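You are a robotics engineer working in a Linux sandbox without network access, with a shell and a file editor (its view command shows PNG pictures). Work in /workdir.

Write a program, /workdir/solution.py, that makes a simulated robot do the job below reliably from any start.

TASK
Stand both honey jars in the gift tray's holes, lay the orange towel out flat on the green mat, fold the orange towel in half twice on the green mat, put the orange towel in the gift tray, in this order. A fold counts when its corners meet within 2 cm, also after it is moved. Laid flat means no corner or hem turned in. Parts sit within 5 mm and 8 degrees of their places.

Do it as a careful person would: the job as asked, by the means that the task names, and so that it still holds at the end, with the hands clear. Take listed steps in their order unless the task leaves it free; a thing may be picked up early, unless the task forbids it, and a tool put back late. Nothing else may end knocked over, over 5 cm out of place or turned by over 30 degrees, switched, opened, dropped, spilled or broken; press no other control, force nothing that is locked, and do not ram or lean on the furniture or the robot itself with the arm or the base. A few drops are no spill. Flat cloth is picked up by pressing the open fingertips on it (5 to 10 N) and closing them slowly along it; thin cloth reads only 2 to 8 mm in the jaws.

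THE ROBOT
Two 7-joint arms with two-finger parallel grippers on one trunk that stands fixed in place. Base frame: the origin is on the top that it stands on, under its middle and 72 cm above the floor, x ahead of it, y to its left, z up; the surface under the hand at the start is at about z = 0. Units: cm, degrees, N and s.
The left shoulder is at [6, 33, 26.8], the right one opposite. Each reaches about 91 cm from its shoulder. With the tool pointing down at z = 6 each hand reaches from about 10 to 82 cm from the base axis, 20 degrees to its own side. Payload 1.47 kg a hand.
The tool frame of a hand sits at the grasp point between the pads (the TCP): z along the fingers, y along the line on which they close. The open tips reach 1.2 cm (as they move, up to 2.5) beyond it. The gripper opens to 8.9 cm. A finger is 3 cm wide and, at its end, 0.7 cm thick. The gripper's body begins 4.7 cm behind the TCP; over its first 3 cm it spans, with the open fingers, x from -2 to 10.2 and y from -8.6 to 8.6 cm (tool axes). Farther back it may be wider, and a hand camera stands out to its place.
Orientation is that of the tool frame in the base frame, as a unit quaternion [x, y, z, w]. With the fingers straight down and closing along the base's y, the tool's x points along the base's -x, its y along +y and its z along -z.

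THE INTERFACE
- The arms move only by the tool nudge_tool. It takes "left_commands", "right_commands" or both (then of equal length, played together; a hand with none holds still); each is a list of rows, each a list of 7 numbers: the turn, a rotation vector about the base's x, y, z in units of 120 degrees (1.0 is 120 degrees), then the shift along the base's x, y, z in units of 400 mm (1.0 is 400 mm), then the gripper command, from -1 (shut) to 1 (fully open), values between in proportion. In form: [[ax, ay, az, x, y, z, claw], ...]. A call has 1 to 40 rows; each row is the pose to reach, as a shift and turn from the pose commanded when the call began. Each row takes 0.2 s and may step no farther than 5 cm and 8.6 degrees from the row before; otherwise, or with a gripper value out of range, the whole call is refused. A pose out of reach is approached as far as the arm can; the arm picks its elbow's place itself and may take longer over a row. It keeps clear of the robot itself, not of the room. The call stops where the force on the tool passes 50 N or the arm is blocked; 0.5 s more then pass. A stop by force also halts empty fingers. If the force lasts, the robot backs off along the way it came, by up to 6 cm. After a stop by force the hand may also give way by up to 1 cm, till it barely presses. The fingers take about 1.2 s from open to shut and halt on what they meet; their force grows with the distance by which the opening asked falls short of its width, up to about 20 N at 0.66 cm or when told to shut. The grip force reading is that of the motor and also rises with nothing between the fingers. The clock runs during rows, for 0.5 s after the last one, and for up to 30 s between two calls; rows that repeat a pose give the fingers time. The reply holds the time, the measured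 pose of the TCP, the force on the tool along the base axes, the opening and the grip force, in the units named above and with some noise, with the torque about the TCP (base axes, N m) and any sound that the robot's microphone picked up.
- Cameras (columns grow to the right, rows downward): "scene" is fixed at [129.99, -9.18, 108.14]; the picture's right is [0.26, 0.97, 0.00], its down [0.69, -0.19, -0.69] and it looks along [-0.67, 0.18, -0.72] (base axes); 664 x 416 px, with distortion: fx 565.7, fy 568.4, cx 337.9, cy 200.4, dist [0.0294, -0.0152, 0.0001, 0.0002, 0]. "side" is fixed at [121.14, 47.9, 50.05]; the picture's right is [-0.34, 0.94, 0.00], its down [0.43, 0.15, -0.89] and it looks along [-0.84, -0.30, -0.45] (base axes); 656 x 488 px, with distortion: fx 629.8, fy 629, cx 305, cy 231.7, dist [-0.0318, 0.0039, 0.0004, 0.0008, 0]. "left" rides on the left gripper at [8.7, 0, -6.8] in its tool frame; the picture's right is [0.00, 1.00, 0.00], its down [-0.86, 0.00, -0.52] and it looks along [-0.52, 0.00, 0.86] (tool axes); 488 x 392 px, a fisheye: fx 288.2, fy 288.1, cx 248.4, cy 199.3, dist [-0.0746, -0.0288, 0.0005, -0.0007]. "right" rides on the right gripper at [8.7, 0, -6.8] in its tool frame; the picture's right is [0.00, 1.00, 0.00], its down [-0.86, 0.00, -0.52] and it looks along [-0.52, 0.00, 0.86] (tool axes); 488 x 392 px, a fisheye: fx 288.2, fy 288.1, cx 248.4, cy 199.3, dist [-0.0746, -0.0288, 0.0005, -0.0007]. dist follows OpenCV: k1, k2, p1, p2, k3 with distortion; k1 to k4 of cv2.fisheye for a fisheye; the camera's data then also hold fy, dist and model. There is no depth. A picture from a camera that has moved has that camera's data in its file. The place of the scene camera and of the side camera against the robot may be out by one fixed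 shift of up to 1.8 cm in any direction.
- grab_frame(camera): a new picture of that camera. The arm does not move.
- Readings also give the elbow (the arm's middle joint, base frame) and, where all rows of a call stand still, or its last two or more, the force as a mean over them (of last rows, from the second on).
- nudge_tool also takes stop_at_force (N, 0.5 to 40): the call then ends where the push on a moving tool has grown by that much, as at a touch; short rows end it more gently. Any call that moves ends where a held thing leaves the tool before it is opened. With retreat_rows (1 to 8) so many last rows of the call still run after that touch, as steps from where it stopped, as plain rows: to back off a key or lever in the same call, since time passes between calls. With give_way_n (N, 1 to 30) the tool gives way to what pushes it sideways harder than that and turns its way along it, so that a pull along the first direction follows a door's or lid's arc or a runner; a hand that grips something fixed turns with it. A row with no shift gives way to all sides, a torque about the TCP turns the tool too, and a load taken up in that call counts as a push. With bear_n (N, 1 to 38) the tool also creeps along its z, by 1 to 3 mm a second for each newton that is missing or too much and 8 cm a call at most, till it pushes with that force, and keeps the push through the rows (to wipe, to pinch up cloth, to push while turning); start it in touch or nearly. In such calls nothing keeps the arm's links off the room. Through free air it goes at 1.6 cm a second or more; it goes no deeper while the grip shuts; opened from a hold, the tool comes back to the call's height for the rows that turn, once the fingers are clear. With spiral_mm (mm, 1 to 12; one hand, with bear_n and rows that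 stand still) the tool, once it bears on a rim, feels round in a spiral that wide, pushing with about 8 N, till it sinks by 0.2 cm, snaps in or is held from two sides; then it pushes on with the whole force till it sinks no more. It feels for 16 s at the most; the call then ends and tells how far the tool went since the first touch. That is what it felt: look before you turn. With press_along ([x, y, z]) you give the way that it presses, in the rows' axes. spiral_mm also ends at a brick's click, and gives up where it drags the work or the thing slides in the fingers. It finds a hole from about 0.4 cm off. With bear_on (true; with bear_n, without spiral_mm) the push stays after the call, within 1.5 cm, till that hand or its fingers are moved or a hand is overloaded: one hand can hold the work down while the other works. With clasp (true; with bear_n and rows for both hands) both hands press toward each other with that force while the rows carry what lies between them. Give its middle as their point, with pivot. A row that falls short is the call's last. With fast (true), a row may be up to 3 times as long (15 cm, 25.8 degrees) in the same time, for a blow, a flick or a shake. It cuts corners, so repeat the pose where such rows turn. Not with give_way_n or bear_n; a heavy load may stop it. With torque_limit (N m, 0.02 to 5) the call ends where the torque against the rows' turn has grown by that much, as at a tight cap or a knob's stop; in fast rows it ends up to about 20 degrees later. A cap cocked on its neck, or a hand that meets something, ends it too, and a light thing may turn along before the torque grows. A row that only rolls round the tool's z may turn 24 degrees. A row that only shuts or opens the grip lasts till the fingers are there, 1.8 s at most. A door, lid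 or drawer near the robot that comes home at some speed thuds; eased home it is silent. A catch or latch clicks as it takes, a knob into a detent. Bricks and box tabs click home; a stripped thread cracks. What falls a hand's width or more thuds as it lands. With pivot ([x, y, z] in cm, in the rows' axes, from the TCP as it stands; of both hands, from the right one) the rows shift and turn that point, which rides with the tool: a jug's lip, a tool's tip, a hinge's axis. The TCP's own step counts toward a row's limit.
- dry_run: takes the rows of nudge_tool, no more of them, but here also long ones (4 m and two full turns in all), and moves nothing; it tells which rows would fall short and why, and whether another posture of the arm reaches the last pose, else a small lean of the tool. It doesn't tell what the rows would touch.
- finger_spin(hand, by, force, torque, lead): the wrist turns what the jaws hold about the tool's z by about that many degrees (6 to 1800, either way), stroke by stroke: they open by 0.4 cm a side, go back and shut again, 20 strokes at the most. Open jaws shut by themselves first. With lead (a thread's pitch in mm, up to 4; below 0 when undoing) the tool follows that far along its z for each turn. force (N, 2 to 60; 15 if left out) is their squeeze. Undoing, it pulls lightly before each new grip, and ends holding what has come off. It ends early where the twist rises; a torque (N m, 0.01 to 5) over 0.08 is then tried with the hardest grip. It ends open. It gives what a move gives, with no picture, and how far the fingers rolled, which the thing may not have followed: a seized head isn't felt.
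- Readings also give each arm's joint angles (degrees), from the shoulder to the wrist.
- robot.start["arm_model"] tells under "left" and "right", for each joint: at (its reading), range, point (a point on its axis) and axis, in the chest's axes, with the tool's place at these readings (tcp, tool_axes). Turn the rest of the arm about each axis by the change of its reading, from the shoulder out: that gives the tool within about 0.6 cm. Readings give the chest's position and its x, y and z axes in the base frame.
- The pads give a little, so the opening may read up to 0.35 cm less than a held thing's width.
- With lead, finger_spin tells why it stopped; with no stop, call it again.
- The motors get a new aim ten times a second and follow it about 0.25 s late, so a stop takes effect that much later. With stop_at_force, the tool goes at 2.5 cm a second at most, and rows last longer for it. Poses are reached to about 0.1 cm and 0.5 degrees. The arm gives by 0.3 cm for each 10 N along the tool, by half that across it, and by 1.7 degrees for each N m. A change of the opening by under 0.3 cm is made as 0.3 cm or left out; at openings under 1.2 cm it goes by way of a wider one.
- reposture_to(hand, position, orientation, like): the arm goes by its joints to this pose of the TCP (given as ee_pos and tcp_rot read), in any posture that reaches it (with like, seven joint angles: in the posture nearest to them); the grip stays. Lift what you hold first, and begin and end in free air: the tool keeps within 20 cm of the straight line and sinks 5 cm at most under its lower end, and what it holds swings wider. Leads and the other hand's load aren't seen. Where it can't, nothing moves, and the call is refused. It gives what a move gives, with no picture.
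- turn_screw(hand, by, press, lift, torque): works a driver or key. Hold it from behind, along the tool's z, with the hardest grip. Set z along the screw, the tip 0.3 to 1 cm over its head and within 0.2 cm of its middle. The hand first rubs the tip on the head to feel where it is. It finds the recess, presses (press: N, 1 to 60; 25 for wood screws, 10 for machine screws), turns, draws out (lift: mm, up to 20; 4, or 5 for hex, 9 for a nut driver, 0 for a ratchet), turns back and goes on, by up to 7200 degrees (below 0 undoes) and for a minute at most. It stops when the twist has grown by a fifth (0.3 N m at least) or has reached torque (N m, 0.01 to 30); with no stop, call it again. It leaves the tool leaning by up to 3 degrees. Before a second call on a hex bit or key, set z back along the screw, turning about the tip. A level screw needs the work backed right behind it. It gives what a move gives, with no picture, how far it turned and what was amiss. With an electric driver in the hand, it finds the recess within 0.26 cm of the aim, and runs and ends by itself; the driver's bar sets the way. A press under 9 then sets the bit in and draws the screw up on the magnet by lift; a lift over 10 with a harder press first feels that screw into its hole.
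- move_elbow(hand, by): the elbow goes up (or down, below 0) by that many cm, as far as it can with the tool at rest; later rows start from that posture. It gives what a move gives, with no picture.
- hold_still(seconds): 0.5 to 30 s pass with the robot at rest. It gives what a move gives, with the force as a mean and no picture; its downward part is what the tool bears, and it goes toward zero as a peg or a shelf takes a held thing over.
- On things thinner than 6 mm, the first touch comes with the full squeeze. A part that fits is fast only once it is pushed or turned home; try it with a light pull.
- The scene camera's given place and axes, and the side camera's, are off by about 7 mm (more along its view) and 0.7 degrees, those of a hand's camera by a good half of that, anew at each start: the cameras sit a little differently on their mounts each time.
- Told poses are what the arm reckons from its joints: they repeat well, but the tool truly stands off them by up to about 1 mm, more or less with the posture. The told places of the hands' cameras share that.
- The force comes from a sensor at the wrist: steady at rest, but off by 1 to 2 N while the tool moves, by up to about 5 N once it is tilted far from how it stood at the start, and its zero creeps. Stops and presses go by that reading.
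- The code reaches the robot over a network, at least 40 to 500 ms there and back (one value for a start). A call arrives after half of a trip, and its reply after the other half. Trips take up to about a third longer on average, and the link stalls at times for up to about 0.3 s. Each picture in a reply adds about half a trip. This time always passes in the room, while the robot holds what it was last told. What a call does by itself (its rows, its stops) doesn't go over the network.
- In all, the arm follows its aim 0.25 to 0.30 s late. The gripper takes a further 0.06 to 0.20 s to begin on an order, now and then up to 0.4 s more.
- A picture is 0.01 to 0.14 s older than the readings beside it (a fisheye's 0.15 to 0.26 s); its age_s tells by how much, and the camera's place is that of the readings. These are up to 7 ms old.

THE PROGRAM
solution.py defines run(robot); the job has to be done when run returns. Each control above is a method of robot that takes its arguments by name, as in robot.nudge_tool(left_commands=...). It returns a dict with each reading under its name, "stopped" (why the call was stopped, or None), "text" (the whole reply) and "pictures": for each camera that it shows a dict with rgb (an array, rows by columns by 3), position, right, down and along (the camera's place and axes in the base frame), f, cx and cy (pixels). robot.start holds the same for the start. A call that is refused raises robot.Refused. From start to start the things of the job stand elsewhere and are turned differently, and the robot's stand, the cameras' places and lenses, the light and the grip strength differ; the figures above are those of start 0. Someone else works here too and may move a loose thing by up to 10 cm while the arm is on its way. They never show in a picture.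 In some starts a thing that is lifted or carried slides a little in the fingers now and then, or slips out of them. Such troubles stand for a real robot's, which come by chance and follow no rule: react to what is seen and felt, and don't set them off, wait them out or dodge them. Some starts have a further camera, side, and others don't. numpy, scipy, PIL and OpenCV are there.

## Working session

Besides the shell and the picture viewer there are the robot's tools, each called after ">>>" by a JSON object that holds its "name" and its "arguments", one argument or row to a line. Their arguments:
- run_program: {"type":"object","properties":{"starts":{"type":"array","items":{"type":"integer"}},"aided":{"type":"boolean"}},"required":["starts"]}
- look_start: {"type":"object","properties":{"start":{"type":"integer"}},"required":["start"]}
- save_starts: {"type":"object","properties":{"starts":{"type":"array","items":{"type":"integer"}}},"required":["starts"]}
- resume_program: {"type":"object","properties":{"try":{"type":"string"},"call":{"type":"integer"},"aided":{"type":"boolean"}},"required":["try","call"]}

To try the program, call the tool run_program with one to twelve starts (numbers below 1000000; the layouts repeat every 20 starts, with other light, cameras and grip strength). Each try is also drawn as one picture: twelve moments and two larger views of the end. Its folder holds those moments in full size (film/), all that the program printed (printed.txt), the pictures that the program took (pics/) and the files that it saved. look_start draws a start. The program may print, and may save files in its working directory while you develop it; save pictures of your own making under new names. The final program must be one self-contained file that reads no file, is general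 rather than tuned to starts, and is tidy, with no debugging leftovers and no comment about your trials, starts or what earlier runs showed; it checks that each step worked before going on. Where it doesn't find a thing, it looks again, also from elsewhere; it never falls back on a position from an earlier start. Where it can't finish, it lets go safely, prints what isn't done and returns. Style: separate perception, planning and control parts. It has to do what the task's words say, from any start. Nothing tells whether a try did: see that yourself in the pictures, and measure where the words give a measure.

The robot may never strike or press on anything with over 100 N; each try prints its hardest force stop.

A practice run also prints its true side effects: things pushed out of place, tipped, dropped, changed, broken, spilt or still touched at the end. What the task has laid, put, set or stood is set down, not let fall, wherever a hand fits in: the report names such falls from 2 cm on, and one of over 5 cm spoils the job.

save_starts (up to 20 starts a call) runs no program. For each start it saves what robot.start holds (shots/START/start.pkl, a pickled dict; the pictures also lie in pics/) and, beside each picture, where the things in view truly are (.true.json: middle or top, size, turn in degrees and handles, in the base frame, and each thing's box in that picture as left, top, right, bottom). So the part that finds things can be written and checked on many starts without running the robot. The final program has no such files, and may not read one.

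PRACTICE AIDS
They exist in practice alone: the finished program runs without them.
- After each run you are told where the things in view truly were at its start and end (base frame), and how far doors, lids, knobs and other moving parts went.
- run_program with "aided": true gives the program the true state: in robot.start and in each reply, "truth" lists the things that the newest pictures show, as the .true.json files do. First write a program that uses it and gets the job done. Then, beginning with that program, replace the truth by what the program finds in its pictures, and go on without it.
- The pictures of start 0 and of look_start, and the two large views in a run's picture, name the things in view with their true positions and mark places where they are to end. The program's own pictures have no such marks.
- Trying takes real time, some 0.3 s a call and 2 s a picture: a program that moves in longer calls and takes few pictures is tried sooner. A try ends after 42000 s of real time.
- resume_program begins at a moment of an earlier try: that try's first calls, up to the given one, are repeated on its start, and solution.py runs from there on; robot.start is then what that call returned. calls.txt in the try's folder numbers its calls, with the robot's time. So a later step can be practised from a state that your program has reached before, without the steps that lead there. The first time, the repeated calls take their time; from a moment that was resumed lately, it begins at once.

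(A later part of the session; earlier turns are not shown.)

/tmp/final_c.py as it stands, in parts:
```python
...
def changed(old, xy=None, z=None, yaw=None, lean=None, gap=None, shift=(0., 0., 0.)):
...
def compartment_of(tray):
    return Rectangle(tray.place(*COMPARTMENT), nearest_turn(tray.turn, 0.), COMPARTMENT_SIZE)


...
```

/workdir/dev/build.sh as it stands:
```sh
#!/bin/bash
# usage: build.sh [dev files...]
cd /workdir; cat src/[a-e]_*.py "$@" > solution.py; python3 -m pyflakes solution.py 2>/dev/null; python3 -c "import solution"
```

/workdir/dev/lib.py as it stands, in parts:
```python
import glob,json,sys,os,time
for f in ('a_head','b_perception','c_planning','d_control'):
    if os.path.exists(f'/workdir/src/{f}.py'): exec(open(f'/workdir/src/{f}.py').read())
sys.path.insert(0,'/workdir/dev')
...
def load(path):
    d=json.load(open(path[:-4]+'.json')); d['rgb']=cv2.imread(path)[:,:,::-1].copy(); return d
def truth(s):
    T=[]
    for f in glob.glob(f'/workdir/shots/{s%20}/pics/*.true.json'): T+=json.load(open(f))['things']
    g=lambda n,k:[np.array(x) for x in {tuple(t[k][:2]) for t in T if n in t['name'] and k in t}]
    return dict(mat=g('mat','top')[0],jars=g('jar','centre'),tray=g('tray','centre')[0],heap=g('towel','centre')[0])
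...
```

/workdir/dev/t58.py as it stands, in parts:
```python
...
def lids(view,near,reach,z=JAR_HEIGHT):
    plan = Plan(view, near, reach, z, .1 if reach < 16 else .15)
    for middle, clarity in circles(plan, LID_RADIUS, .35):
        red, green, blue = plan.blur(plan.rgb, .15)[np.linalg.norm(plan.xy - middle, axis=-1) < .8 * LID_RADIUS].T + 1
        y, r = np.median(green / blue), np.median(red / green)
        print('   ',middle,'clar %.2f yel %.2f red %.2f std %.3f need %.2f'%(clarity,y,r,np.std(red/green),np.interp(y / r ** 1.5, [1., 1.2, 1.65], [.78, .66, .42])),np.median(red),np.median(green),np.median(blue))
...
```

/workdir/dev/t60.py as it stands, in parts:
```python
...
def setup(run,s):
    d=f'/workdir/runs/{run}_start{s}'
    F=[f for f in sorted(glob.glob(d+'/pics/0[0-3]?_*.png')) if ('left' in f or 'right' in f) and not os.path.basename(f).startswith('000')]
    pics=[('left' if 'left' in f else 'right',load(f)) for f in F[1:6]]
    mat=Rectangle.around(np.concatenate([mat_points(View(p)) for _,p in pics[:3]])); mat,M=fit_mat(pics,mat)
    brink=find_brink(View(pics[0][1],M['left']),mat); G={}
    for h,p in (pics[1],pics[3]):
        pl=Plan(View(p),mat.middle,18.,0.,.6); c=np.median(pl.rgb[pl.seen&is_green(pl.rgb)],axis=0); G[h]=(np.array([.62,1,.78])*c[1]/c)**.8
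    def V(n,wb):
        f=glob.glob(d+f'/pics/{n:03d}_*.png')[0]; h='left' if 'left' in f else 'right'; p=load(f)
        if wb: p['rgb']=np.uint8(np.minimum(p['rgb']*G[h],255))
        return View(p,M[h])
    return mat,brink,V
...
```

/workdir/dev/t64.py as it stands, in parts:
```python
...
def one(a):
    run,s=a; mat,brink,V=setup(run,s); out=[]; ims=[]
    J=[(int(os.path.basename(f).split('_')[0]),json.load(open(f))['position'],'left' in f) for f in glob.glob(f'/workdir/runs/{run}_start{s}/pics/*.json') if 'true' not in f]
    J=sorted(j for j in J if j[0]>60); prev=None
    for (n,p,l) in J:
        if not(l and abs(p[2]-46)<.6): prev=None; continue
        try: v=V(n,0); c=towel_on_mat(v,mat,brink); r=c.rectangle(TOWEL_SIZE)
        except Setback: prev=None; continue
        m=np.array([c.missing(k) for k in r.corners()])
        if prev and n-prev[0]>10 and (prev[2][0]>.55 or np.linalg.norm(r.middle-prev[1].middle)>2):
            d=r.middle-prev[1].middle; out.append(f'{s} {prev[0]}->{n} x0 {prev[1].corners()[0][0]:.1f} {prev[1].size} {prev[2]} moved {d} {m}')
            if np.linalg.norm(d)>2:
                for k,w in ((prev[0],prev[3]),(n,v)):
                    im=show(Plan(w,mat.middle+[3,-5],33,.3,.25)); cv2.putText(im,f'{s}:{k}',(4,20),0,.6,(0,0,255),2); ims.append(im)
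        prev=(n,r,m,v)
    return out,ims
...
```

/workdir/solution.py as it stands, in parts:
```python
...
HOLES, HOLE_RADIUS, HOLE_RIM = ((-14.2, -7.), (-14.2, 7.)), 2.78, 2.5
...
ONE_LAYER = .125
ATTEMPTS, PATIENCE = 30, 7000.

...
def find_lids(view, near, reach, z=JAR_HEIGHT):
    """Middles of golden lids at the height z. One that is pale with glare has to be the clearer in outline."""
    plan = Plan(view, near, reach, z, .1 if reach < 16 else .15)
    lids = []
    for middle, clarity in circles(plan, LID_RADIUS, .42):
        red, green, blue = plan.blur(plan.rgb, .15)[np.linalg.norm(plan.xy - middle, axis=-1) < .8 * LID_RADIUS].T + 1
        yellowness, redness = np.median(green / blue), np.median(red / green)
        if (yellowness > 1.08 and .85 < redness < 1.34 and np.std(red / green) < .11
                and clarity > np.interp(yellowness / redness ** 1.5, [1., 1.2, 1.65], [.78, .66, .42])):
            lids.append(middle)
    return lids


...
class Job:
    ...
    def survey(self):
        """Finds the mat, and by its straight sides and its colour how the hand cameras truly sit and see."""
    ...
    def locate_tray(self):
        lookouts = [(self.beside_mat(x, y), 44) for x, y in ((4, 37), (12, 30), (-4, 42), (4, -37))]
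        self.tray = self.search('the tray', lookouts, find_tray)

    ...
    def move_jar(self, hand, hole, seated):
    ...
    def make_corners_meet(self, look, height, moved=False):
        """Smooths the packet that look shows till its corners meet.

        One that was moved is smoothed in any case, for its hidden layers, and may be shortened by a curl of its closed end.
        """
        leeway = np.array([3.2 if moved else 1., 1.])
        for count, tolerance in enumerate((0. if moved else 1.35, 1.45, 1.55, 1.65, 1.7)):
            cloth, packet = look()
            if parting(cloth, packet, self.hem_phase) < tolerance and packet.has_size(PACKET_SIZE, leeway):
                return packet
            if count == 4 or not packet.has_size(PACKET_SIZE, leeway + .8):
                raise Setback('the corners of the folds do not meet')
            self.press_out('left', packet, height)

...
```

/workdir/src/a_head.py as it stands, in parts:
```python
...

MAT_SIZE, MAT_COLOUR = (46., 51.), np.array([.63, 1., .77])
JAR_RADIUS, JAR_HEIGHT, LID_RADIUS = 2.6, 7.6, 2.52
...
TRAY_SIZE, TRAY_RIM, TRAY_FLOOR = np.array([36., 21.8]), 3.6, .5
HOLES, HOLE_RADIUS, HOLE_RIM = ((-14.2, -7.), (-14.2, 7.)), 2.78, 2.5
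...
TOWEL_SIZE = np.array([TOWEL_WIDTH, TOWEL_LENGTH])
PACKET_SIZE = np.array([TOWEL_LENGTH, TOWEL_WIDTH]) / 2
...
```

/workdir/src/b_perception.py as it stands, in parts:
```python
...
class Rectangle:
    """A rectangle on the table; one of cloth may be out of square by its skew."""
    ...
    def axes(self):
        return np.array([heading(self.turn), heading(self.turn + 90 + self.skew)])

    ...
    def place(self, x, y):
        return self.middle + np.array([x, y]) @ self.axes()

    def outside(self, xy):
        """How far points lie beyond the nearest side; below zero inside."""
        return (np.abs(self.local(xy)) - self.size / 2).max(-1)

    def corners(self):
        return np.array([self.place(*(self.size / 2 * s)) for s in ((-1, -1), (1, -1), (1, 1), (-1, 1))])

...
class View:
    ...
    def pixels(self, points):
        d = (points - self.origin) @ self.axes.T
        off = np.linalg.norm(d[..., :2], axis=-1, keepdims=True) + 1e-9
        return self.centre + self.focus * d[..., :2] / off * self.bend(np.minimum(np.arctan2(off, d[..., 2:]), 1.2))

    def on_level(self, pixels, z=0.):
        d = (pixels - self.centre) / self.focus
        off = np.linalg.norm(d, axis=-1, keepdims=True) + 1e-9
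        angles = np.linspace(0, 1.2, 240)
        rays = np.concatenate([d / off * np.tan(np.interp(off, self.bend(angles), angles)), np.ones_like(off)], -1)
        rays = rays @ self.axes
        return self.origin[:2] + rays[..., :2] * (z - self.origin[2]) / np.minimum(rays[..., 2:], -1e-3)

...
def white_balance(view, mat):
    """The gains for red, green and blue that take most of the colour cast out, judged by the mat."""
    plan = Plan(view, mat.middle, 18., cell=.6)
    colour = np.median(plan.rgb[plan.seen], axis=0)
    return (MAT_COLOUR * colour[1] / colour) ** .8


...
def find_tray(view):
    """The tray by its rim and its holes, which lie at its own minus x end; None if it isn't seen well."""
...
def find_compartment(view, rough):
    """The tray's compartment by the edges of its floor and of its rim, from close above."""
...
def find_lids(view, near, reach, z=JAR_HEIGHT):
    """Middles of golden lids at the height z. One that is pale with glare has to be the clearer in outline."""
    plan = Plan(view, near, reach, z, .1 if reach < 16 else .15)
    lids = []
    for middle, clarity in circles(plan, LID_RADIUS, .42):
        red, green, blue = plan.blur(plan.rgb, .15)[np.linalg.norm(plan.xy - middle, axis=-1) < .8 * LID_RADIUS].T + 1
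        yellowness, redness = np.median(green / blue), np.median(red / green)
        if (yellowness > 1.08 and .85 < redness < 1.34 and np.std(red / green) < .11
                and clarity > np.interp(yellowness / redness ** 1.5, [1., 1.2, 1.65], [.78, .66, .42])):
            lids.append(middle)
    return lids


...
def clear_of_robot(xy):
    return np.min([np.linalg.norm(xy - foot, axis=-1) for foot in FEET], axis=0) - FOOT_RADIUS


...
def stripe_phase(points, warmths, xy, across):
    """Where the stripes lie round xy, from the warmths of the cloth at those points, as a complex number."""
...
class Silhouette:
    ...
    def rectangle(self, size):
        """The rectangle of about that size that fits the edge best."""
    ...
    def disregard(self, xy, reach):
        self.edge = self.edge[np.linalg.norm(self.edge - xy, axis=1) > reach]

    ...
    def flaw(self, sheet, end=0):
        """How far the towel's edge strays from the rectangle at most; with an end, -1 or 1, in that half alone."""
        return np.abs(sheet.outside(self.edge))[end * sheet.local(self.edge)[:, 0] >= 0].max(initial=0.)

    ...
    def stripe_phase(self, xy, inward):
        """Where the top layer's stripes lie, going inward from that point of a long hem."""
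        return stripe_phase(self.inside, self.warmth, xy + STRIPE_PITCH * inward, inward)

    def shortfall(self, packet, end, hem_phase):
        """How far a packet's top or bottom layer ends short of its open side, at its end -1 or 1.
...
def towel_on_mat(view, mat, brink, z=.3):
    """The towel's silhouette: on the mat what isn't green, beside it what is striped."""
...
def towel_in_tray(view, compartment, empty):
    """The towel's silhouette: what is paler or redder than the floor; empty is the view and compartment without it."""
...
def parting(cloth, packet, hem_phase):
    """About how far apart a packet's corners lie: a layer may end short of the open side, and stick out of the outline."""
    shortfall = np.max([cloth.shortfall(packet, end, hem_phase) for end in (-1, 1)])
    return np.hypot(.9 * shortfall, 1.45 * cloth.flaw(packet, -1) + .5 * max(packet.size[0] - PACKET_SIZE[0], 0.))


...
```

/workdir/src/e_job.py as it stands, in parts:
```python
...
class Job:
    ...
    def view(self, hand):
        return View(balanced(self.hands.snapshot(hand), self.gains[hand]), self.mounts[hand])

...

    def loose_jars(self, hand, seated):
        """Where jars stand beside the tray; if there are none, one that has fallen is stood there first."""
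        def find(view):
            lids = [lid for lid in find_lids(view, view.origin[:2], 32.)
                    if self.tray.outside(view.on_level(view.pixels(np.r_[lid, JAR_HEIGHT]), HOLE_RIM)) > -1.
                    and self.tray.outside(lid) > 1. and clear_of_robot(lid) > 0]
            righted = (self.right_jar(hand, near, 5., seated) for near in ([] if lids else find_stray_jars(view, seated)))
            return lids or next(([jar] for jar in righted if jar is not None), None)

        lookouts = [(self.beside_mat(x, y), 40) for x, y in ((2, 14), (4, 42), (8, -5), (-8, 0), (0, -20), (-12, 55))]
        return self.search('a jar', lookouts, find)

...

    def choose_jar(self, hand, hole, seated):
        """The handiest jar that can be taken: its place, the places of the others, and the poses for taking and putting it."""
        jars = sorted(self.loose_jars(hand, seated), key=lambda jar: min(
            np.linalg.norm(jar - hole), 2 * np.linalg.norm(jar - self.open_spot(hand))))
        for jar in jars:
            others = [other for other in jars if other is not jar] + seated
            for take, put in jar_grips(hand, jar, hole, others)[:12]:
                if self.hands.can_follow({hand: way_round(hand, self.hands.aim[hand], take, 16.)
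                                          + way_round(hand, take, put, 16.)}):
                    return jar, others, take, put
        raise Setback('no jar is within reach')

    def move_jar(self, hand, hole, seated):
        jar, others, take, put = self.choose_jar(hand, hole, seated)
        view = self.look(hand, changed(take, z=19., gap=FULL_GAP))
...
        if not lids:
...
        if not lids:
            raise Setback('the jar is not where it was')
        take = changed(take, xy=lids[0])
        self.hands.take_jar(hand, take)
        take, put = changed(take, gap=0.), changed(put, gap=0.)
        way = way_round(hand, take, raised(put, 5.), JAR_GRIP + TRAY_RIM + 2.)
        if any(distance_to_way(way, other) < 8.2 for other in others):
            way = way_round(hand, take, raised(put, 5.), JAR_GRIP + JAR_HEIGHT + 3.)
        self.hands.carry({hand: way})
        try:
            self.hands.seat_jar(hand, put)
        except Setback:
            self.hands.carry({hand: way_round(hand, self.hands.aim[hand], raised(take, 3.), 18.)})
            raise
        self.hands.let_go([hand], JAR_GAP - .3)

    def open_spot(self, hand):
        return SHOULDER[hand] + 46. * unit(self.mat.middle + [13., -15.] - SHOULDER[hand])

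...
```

View /workdir/dev/m.png

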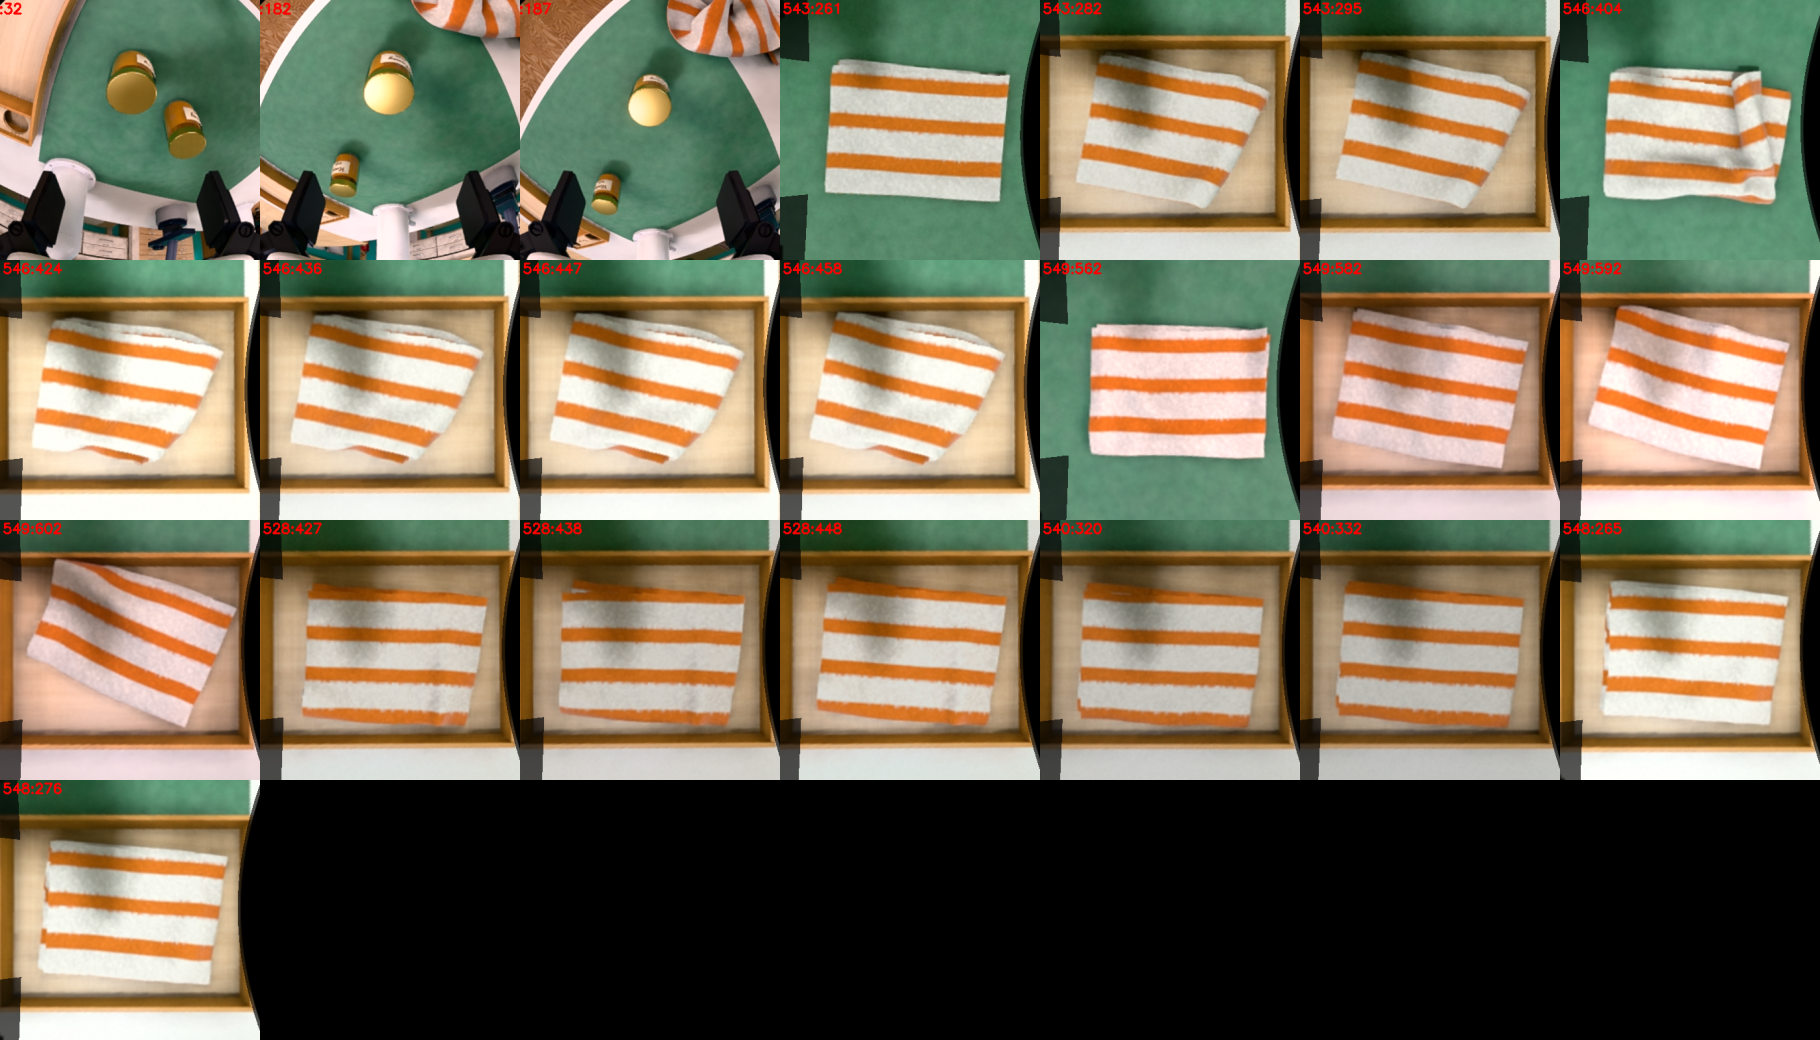

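```bash
cd /workdir; cat > /tmp/e3.py <<'E'
def sub(f,a,b,n=1):
    p=f'/workdir/src/{f}.py'; s=open(p).read(); assert s.count(a)==n,(a,s.count(a)); open(p,'w').write(s.replace(a,b))
sub('a_head','MAT_SIZE, MAT_COLOUR = (46., 51.), np.array([.63, 1., .77])','MAT_SIZE, MAT_REDNESS = (46., 51.), .69')
sub('b_perception','that take most of the colour cast out, judged by the mat.','that tone a strong red cast down, judged by the mat.')
sub('b_perception','''    colour = np.median(plan.rgb[plan.seen], axis=0)
    return (MAT_COLOUR * colour[1] / colour) ** .8''','''    red, green, _ = np.median(plan.rgb[plan.seen], axis=0)
    return np.array([min(MAT_REDNESS * green / red, 1.), 1., 1.])''')
sub('b_perception','''        yellowness, redness = np.median(green / blue), np.median(red / green)
        if (yellowness > 1.08 and .85 < redness < 1.38 and np.std(red / green) < .11
                and clarity > np.interp(yellowness / redness ** 1.5, [1., 1.2, 1.65], [.78, .66, .42])):
''','''        yellowness, redness = np.median(green / blue), np.median(red / green)
        leeway = np.interp(clarity, [.83, .9], [0., .15])
        if (yellowness > 1.08 - leeway and .85 - leeway < redness < 1.38 + leeway and np.std(red / green) < .11 + leeway / 10
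                and clarity > np.interp(yellowness / redness ** 1.5, [1., 1.2, 1.65], [.78, .66, .42])):
''')
sub('e_job','''    def loose_jars(self, hand, seated):''','''    def lids_beside_tray(self, view):
        return [lid for lid in find_lids(view, view.origin[:2], 32.)
                if self.tray.outside(view.on_level(view.pixels(np.r_[lid, JAR_HEIGHT]), HOLE_RIM)) > -1.
                and self.tray.outside(lid) > 1. and clear_of_robot(lid) > 0]

    def loose_jars(self, hand, seated):''')
sub('e_job','''            lids = [lid for lid in find_lids(view, view.origin[:2], 32.)
                    if self.tray.outside(view.on_level(view.pixels(np.r_[lid, JAR_HEIGHT]), HOLE_RIM)) > -1.
                    and self.tray.outside(lid) > 1. and clear_of_robot(lid) > 0]
''','''            lids = self.lids_beside_tray(view)
''')
sub('e_job','''    def choose_jar(self, hand, hole, seated):''','''    def choose_jar(self, hand, hole, jars, obstacles):''')
sub('e_job','''        jars = sorted(self.loose_jars(hand, seated), key=lambda jar: min(
            np.linalg.norm(jar - hole), 2 * np.linalg.norm(jar - self.open_spot(hand))))
        for jar in jars:
            others = [other for other in jars if other is not jar] + seated
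''','''        for jar in sorted(jars, key=lambda jar: min(np.linalg.norm(jar - hole), 2 * np.linalg.norm(jar - self.open_spot(hand)))):
            others = [other for other in jars if other is not jar] + obstacles
''')
sub('e_job','''        jar, others, take, put = self.choose_jar(hand, hole, seated)''','''        jar, others, take, _ = self.choose_jar(hand, hole, self.loose_jars(hand, seated), seated)''')
sub('e_job','''        take = changed(take, xy=lids[0])
''','''        neighbours = [lid for lid in self.lids_beside_tray(view) if all(np.linalg.norm(lid - known) > 4.5 for known in [jar, *others])]
        _, others, take, put = self.choose_jar(hand, hole, lids[:1], others + neighbours)
''')
sub('e_job','''        neighbours = [lid for lid in self.lids_beside_tray(view) if all(''','''        neighbours = [lid for lid in self.lids_beside_tray(view)
                      if all(''')
E
python3 /tmp/e3.py; dev/build.sh; sed -i 's/G\[h\]=(np.array(\[.62,1,.78\])\*c\[1\]\/c)\*\*.8/G[h]=white_balance(View(p),mat)/' dev/t60.py
cat > dev/t74.py <<'E'
exec(open('/workdir/dev/t60.py').read().split("if __name__")[0])
from multiprocessing import Pool
def one(d):
    run,s=int(d.split('/')[-1][:3]),int(d.split('start')[1]); mat,brink,V=setup(run,s); T=truth(s); tray=Rectangle(T['tray'],0.,TRAY_SIZE)
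    J=sorted((int(os.path.basename(f).split('_')[0]),json.load(open(f))['position'],'left' in f) for f in glob.glob(d+'/pics/*t.json'))
    end=next((n for n,p,l in J if n>25 and not l),150); o=f'{run} {s} lids'
    for n,p,l in [j for j in J if 25<j[0]<end and j[1][1]<mat.middle[1]+23 and j[1][2]<41][:4]:
        v=V(n,1); L=[lid for lid in find_lids(v, v.origin[:2], 32.) if tray.outside(v.on_level(v.pixels(np.r_[lid, JAR_HEIGHT]), HOLE_RIM)) > -1. and tray.outside(lid) > 1. and clear_of_robot(lid) > 0]
        odd=[l.round(0).tolist() for l in L if min(np.linalg.norm(l-j) for j in T['jars'])>1.5]; o+=f' {len(L)}{odd or ""}'
    tr=[n for n,p,l in J[-9:] if l and abs(p[2]-31)<1 and p[1]>mat.middle[1]+30 and n>end]
    if len(tr)>1:
        n=max(n for n,p,l in J if l and abs(p[2]-46)<.6); c=towel_on_mat(V(n,1),mat,brink); sh=c.rectangle(TOWEL_SIZE)
        hp=sum(c.stripe_phase(sh.place(-sh.size[0] / 2, y), sh.axes()[0]) for y in (-8., 0., 8.)); rough=compartment_of(find_tray(V(max(n for n,p,l in J if n<tr[0]),1))); e=V(tr[0],1),find_compartment(V(tr[0],1),rough)
        for n in tr[1:]:
            v=V(n,1); c=towel_in_tray(v,find_compartment(v,rough),e); c.disregard(c.rectangle(PACKET_SIZE).corners()[2], 9.); r=c.rectangle(PACKET_SIZE)
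            o+=' | p%.2f t%.0f f%.1f'%(parting(c,r,hp),r.turn,c.flaw(r,-1))+str(np.round([c.shortfall(r,k,hp) for k in(-1,1)],1).ravel())
    return o
with Pool(2) as P: print(*P.map(one,sorted(glob.glob('/workdir/runs/164_*')+glob.glob('/workdir/runs/161_*')+glob.glob('/workdir/runs/156_*')),1),sep='\n')
E
time python3 dev/t74.py; sed -e 's/R=P.map(one,.*/R=P.map(one,[(164,s) for s in (528,540,541,544,545,546,549)],1)/' -e 's/and (prev\[2\]\[0\]>.55 or np.linalg.norm(r.middle-prev\[1\].middle)>2)//' -e '$d' dev/t64.py > dev/t75.py; python3 dev/t75.py
```

```text
156 500 lids 2 2 1 1 | p0.96 t-1 f0.2[  1.    0.6   0.2 -15.3]
156 501 lids 2 1 1 1 | p0.94 t9 f0.3[  0.9   0.2   0.1 -15.2]
156 502 lids 2 2 1 1 | p1.00 t6 f0.3[  1.    0.2   0.1 -15.4]
156 503 lids 2 1 1 1 | p1.24 t9 f0.2[  1.3   0.3   0.8 -15.3]
156 505 lids 2 2 1 1 | p1.67 t3 f1.0[  1.   -0.3   0.5 -16. ] | p0.58 t5 f0.3[  0.4   0.    0.4 -15.9]
156 507 lids 2 2 1 1 | p1.01 t1 f0.3[  0.4   1.    0.2 -15.2]
156 509 lids 2 2 1 1 | p1.12 t4 f0.3[  1.1   0.4   0.1 -15.2]
156 511 lids 2 2 1 1 | p1.08 t3 f0.3[  1.1  -0.    0.4 -15.7]
156 513 lids 2 1 1 | p1.12 t1 f0.6[  0.8  -0.1   0.6 -15.3]
156 514 lids 2 1 1 1 | p0.89 t3 f0.3[  0.4   0.9   0.3 -15.6]
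156 516 lids 2 1 1
156 518 lids 2 2 1 1 | p1.06 t5 f0.4[  0.8   1.    0.2 -15.3]
161 528 lids 2 2 2 2
161 529 lids 2 2 2[[44.0, 30.0]] 2[[45.0, 30.0]]
161 530 lids 2 2 1 1 | p1.09 t5 f0.3[  1.1   0.3   0.4 -15.4] | p0.93 t6 f0.4[  0.9   0.4   0.3 -15.3]
161 531 lids 2 2 1 1 | p1.23 t5 f0.5[  1.2   0.9   0.4 -15.5] | p0.93 t6 f0.4[  0.8   0.7   0.4 -15.6]
161 532 lids 2 2 2[[45.0, 25.0]] 1 | p1.05 t8 f0.3[  1.1   0.2   0.2 -15.2] | p1.06 t8 f0.4[  1.    0.4   0.2 -15.2]
161 533 lids 2 2 1 1 | p1.24 t1 f0.3[  1.3   0.1   0.4 -15.2] | p0.72 t3 f0.4[  0.6   0.4   0.4 -15.2]
161 534 lids 2 1 1 1 | p1.34 t3 f0.6[  1.2   0.9   0.6 -15.1] | p1.21 t4 f0.5[  1.1   1.1   0.5 -15.1]
161 535 lids 2 2 1 1 | p1.19 t10 f0.6[  0.8   0.6   0.5 -15.5] | p1.17 t15 f0.6[  0.2   0.8   0.4 -15.5]
161 536 lids 2 1 1 | p1.02 t4 f0.4[  0.9  -0.1   0.1 -15.4] | p0.86 t5 f0.4[  0.7   0.    0.1 -15.3]
161 537 lids 2 2 2[[17.0, 28.0]] 2[[17.0, 28.0]]
161 538 lids 2 2 2[[26.0, 28.0]] 2[[26.0, 28.0]]
161 539 lids 2 2 2 2 | p0.96 t2 f0.4[  0.5   0.9   0.1 -15.4] | p1.05 t5 f0.5[  0.1   0.9   0.1 -15.2]
164 528 lids 2 1 1 | p0.99 t4 f0.4[  0.9   0.4   0.3 -15.2] | p2.04 t5 f0.9[  1.5  -0.    0.3 -15.2] | p1.14 t7 f0.5[  0.9   0.9   0.2 -15. ]
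164 537 lids 2 2 1 1
164 540 lids 2 2 1 1 | p1.35 t6 f0.4[  1.3   0.5   0.2 -15.2] | p1.00 t6 f0.4[  0.9   0.8   0.2 -15.1]
164 541 lids 2 1 1 1
164 542 lids 2 1 2[[42.0, 21.0]] 2[[42.0, 21.0]]
164 543 lids 2 1 1 1 | p0.83 t10 f0.4[  0.3   0.7   0.6 -15.7] | p0.88 t11 f0.5[  0.    0.4   0.6 -15.8]
164 544 lids 2 2 2 2 | p1.08 t5 f0.5[  0.6   0.9   0.2 -15.4]
164 545 lids 2 2 1 1
164 546 lids 2 2 1 1 | p1.80 t6 f0.8[  0.6   0.6   1.5 -17. ] | p1.68 t8 f0.7[  0.6   0.8   1.5 -17. ] | p1.60 t9 f0.6[  0.5   0.8   1.5 -16.9] | p1.53 t9 f0.4[  0.4   0.8   1.5 -17. ]
164 547 lids 2 2 1 1
164 548 lids 2 2 1 1 | p0.87 t4 f0.4[  0.7   0.8   0.4 -15.5] | p1.01 t4 f0.3[  0.3   1.    0.4 -15.6]
164 549 lids 2 2 2 2 | p0.63 t10 f0.3[  0.5   0.5   0.5 -15.7] | p1.47 t14 f1.0[ -0.1   0.5   0.5 -15.9] | p3.30 t17 f1.5[  2.6  -6.5   0.7 -17.3]
528 148->166 x0 23.3 [31.16 40.11] [0.14 0.64 1.86 1.73] moved [0.18 1.24] [0.1  0.82 1.49 0.24]
528 168->186 x0 23.3 [31.14 42.56] [0.1  0.86 1.52 0.28] moved [0.15 0.25] [0.23 0.41 1.49 0.31]
528 237->255 x0 23.1 [31.57 41.18] [0.53 0.13 1.39 2.95] moved [-0.41  2.4 ] [0.12 0.39 0.37 0.08]
528 304->320 x0 23.7 [31.75 43.31] [0.36 0.82 0.76 0.45] moved [0.15 0.23] [0.44 0.41 0.15 0.35]

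541 254->269 x0 23.6 [31.47 42.72] [2.99 0.38 1.11 0.27] moved [-0.29 -1.09] [2.34 0.32 0.12 0.2 ]
541 433->448 x0 23.2 [31.46 42.94] [1.53 0.47 0.92 0.41] moved [0.   0.02] [0.91 0.46 0.22 0.53]
544 523->538 x0 25.1 [31.56 42.72] [1.27 0.08 0.7  0.26] moved [ 0.06 -0.09] [0.45 0.1  0.33 0.17]
545 151->167 x0 25.0 [31.62 43.04] [0.16 0.93 0.5  2.13] moved [0.06 0.49] [0.32 0.24 0.62 2.26]
545 243->258 x0 25.2 [31.74 39.2 ] [0.56 0.16 0.32 0.61] moved [-0.16  0.83] [0.56 0.2  0.42 0.77]
545 258->273 x0 25.2 [31.37 39.77] [0.56 0.2  0.42 0.77] moved [ 0.13 -0.24] [0.76 0.33 0.54 0.76]
545 273->288 x0 25.4 [31.43 39.92] [0.76 0.33 0.54 0.76] moved [-0.1   0.42] [0.63 0.13 0.42 0.66]
545 378->392 x0 26.0 [31.71 43.08] [1.71 0.04 1.1  0.38] moved [ 0.09 -0.34] [2.08 0.09 0.06 0.32]
545 465->480 x0 24.9 [31.79 43.2 ] [0.06 1.02 0.15 1.66] moved [0.03 0.2 ] [0.07 0.66 0.13 1.54]
545 559->573 x0 25.3 [31.7  43.25] [0.61 0.14 1.64 0.37] moved [-0.03 -0.13] [0.42 0.12 0.49 0.35]
546 156->172 x0 27.2 [31.58 42.72] [0.51 1.22 0.03 0.68] moved [0.05 0.25] [0.33 0.6  0.1  0.19]
546 285->300 x0 25.8 [31.67 43.02] [1.03 0.08 0.4  0.65] moved [0.02 0.08] [0.51 0.11 0.59 0.6 ]
549 450->472 x0 18.0 [31.69 43.3 ] [0.63 0.4  0.56 0.57] moved [-0.31  0.4 ] [0.41 0.24 0.25 1.32]
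Traceback (most recent call last):
  File "/tmp/e3.py", line 8, in <module>
    sub('b_perception','''        yellowness, redness = np.median(green / blue), np.median(red / green)
    ~~~^^^^^^^^^^^^^^^^^^^^^^^^^^^^^^^^^^^^^^^^^^^^^^^^^^^^^^^^^^^^^^^^^^^^^^^^^^^^^^^^^^^^^^^^^^^^^^^^
            if (yellowness > 1.08 and .85 < redness < 1.38 and np.std(red / green) < .11
            ^^^^^^^^^^^^^^^^^^^^^^^^^^^^^^^^^^^^^^^^^^^^^^^^^^^^^^^^^^^^^^^^^^^^^^^^^^^^
    ...<4 lines>...
                    and clarity > np.interp(yellowness / redness ** 1.5, [1., 1.2, 1.65], [.78, .66, .42])):
                    ^^^^^^^^^^^^^^^^^^^^^^^^^^^^^^^^^^^^^^^^^^^^^^^^^^^^^^^^^^^^^^^^^^^^^^^^^^^^^^^^^^^^^^^^
    ''')
    ^^^^
  File "/tmp/e3.py", line 2, in sub
    p=f'/workdir/src/{f}.py'; s=open(p).read(); assert s.count(a)==n,(a,s.count(a)); open(p,'w').write(s.replace(a,b))
                                                       ^^^^^^^^^^^^^
AssertionError: ('        yellowness, redness = np.median(green / blue), np.median(red / green)\n        if (yellowness > 1.08 and .85 < redness < 1.38 and np.std(red / green) < .11\n                and clarity > np.interp(yellowness / redness ** 1.5, [1., 1.2, 1.65], [.78, .66, .42])):\n', 0)

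real	0m42.702s
user	1m13.748s
sys	0m1.819s
```

```bash
cd /workdir; python3 - <<'E'
L=open('/tmp/e3.py').read().split('\n'); s='\n'.join(L[:2]+L[7:]).replace('.85 < redness < 1.38 and','.85 < redness < 1.34 and')
exec(s)
sub('e_job','(0. if moved else 1.35,','(1.05 if moved else 1.35,')
sub('e_job','One that was moved is smoothed in any case, for its hidden layers,','One that was moved is smoothed sooner, for its hidden layers,')
E
dev/build.sh; sed -n '/def lids_beside_tray/,/def silhouette/p;/def choose_jar/,/def open_spot/p' solution.py; awk 'length>130' solution.py | wc -l; sed -i 's/    if len(tr)>1:/    if 0:/' dev/t74.py; python3 dev/t74.py | paste - - - -
cat > dev/t70.py <<'E'
import sys,glob,json,os,cv2,pickle,numpy as np
sys.path.insert(0,'/workdir'); import solution as S
np.set_printoptions(precision=1,suppress=True)
for s,skip in ((542,range(27,67)),(549,()),(528,()),(537,())):
    F=iter([f for f in sorted(glob.glob(f'/workdir/runs/164_start{s}/pics/0*t.png')) if int(os.path.basename(f)[:3]) not in (0,*skip)])
    class R: start=pickle.load(open(f'/workdir/shots/{s%20}/start.pkl','rb'))
    j=S.Job(R); h=j.hands; h.travel=h.reposture=h.carry=h.let_go=lambda *a,**k:None; h.can_follow=lambda w:True; h.take_jar=h.seat_jar=lambda *a:print(s,*a)
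    def snap(hand):
        f=next(F); assert hand in f; d=json.load(open(f[:-4]+'.json')); d['rgb']=cv2.imread(f)[:,:,::-1].copy(); return d
    h.snapshot=snap; j.survey(); j.locate_tray(); j.view('left'); j.move_jar('left',j.tray.place(*S.HOLES[s in(528,542)]),[])
E
python3 dev/t70.py; cp solution.py /tmp/final_d.py
```

```text
    def lids_beside_tray(self, view):
        return [lid for lid in find_lids(view, view.origin[:2], 32.)
                if self.tray.outside(view.on_level(view.pixels(np.r_[lid, JAR_HEIGHT]), HOLE_RIM)) > -1.
                and self.tray.outside(lid) > 1. and clear_of_robot(lid) > 0]

    def loose_jars(self, hand, seated):
        """Where jars stand beside the tray; if there are none, one that has fallen is stood there first."""
        def find(view):
            lids = self.lids_beside_tray(view)
            righted = (self.right_jar(hand, near, 5., seated) for near in ([] if lids else find_stray_jars(view, seated)))
            return lids or next(([jar] for jar in righted if jar is not None), None)

        lookouts = [(self.beside_mat(x, y), 40) for x, y in ((2, 14), (4, 42), (8, -5), (-8, 0), (0, -20), (-12, 55))]
        return self.search('a jar', lookouts, find)

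    def silhouette(self, xy, height=46., hand='left', z=.3, **others):
    def choose_jar(self, hand, hole, jars, obstacles):
        """The handiest jar that can be taken: its place, the places of the others, and the poses for taking and putting it."""
        for jar in sorted(jars, key=lambda jar: min(np.linalg.norm(jar - hole), 2 * np.linalg.norm(jar - self.open_spot(hand)))):
            others = [other for other in jars if other is not jar] + obstacles
            for take, put in jar_grips(hand, jar, hole, others)[:12]:
                if self.hands.can_follow({hand: way_round(hand, self.hands.aim[hand], take, 16.)
                                          + way_round(hand, take, put, 16.)}):
                    return jar, others, take, put
        raise Setback('no jar is within reach')

    def move_jar(self, hand, hole, seated):
        jar, others, take, _ = self.choose_jar(hand, hole, self.loose_jars(hand, seated), seated)
        view = self.look(hand, changed(take, z=19., gap=FULL_GAP))
        lids = [lid for lid in find_lids(view, jar, 14.) if all(np.linalg.norm(lid - other) > 2. for other in others)]
        if not lids:
            self.right_jar(hand, jar, 9., others)
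        lids = [lid for lid in lids if np.linalg.norm(lid - jar) < 2.]
        if not lids:
            raise Setback('the jar is not where it was')
        neighbours = [lid for lid in self.lids_beside_tray(view)
                      if all(np.linalg.norm(lid - known) > 4.5 for known in [jar, *others])]
        _, others, take, put = self.choose_jar(hand, hole, lids[:1], others + neighbours)
        self.hands.take_jar(hand, take)
        take, put = changed(take, gap=0.), changed(put, gap=0.)
        way = way_round(hand, take, raised(put, 5.), JAR_GRIP + TRAY_RIM + 2.)
        if any(distance_to_way(way, other) < 8.2 for other in others):
            way = way_round(hand, take, raised(put, 5.), JAR_GRIP + JAR_HEIGHT + 3.)
        self.hands.carry({hand: way})
        try:
            self.hands.seat_jar(hand, put)
        except Setback:
            self.hands.carry({hand: way_round(hand, self.hands.aim[hand], raised(take, 3.), 18.)})
            raise
        self.hands.let_go([hand], JAR_GAP - .3)

    def open_spot(self, hand):
0
156 500 lids 2 2 1 1	156 501 lids 2 1 1 1	156 502 lids 2 2 1 1	156 503 lids 2 1 1 1
156 505 lids 2 2 1 1	156 507 lids 2 2 1 1	156 509 lids 2 2 1 1	156 511 lids 2 2 1 1
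156 513 lids 2 1 1	156 514 lids 2 1 1 1	156 516 lids 2 1 1	156 518 lids 2 2 1 1
161 528 lids 2 2 2 2	161 529 lids 2 2 2[[44.0, 30.0]] 2[[45.0, 30.0]]	161 530 lids 2 2 1 1	161 531 lids 2 2 1 1
161 532 lids 2 2 2[[45.0, 25.0]] 1	161 533 lids 2 2 1 1	161 534 lids 2 1 1 1	161 535 lids 2 2 1 1
161 536 lids 2 1 1	161 537 lids 2 2 2[[17.0, 28.0]] 2[[17.0, 28.0]]	161 538 lids 2 2 2[[26.0, 28.0]] 2[[26.0, 28.0]]	161 539 lids 2 2 2 2
164 528 lids 2 1 1	164 537 lids 2 2 1 1	164 540 lids 2 2 1 1	164 541 lids 2 1 1 1
164 542 lids 2 1 2[[42.0, 21.0]] 2[[42.0, 21.0]]	164 543 lids 2 1 1 1	164 544 lids 2 2 2 2	164 545 lids 2 2 1 1
164 546 lids 2 2 1 1	164 547 lids 2 2 1 1	164 548 lids 2 2 1 1	164 549 lids 2 2 2 2
542 left [ 40.9  26.6   6.3 109.6  -0.    0.    7. ]
542 left [ 29.7  49.8   6.8 215.3  -0.   -0.    0. ]
549 left [ 35.3  31.7   6.3 207.5 -10.6  -5.5   7. ]
549 left [ 19.9  46.    6.8 223.   -8.8  -8.2   0. ]
528 left [ 35.7  29.5   6.3 128.2  -0.    0.    7. ]
528 left [ 24.7  54.9   6.8 229.6  -0.   -0.    0. ]
537 left [ 24.9  31.4   6.3 175.2 -25.9   2.2   7. ]
537 left [ 10.   45.9   6.8 252.8  -7.7 -24.8   0. ]
```

```bash
cd /workdir; sed 's/^ATTEMPTS, PATIENCE = 30, 7000\./ATTEMPTS, PATIENCE = 30, 2350./' /tmp/final_d.py > solution.py; diff solution.py /tmp/final_d.py
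```

```text
33c33
< ATTEMPTS, PATIENCE = 30, 2350.
---
> ATTEMPTS, PATIENCE = 30, 7000.
```

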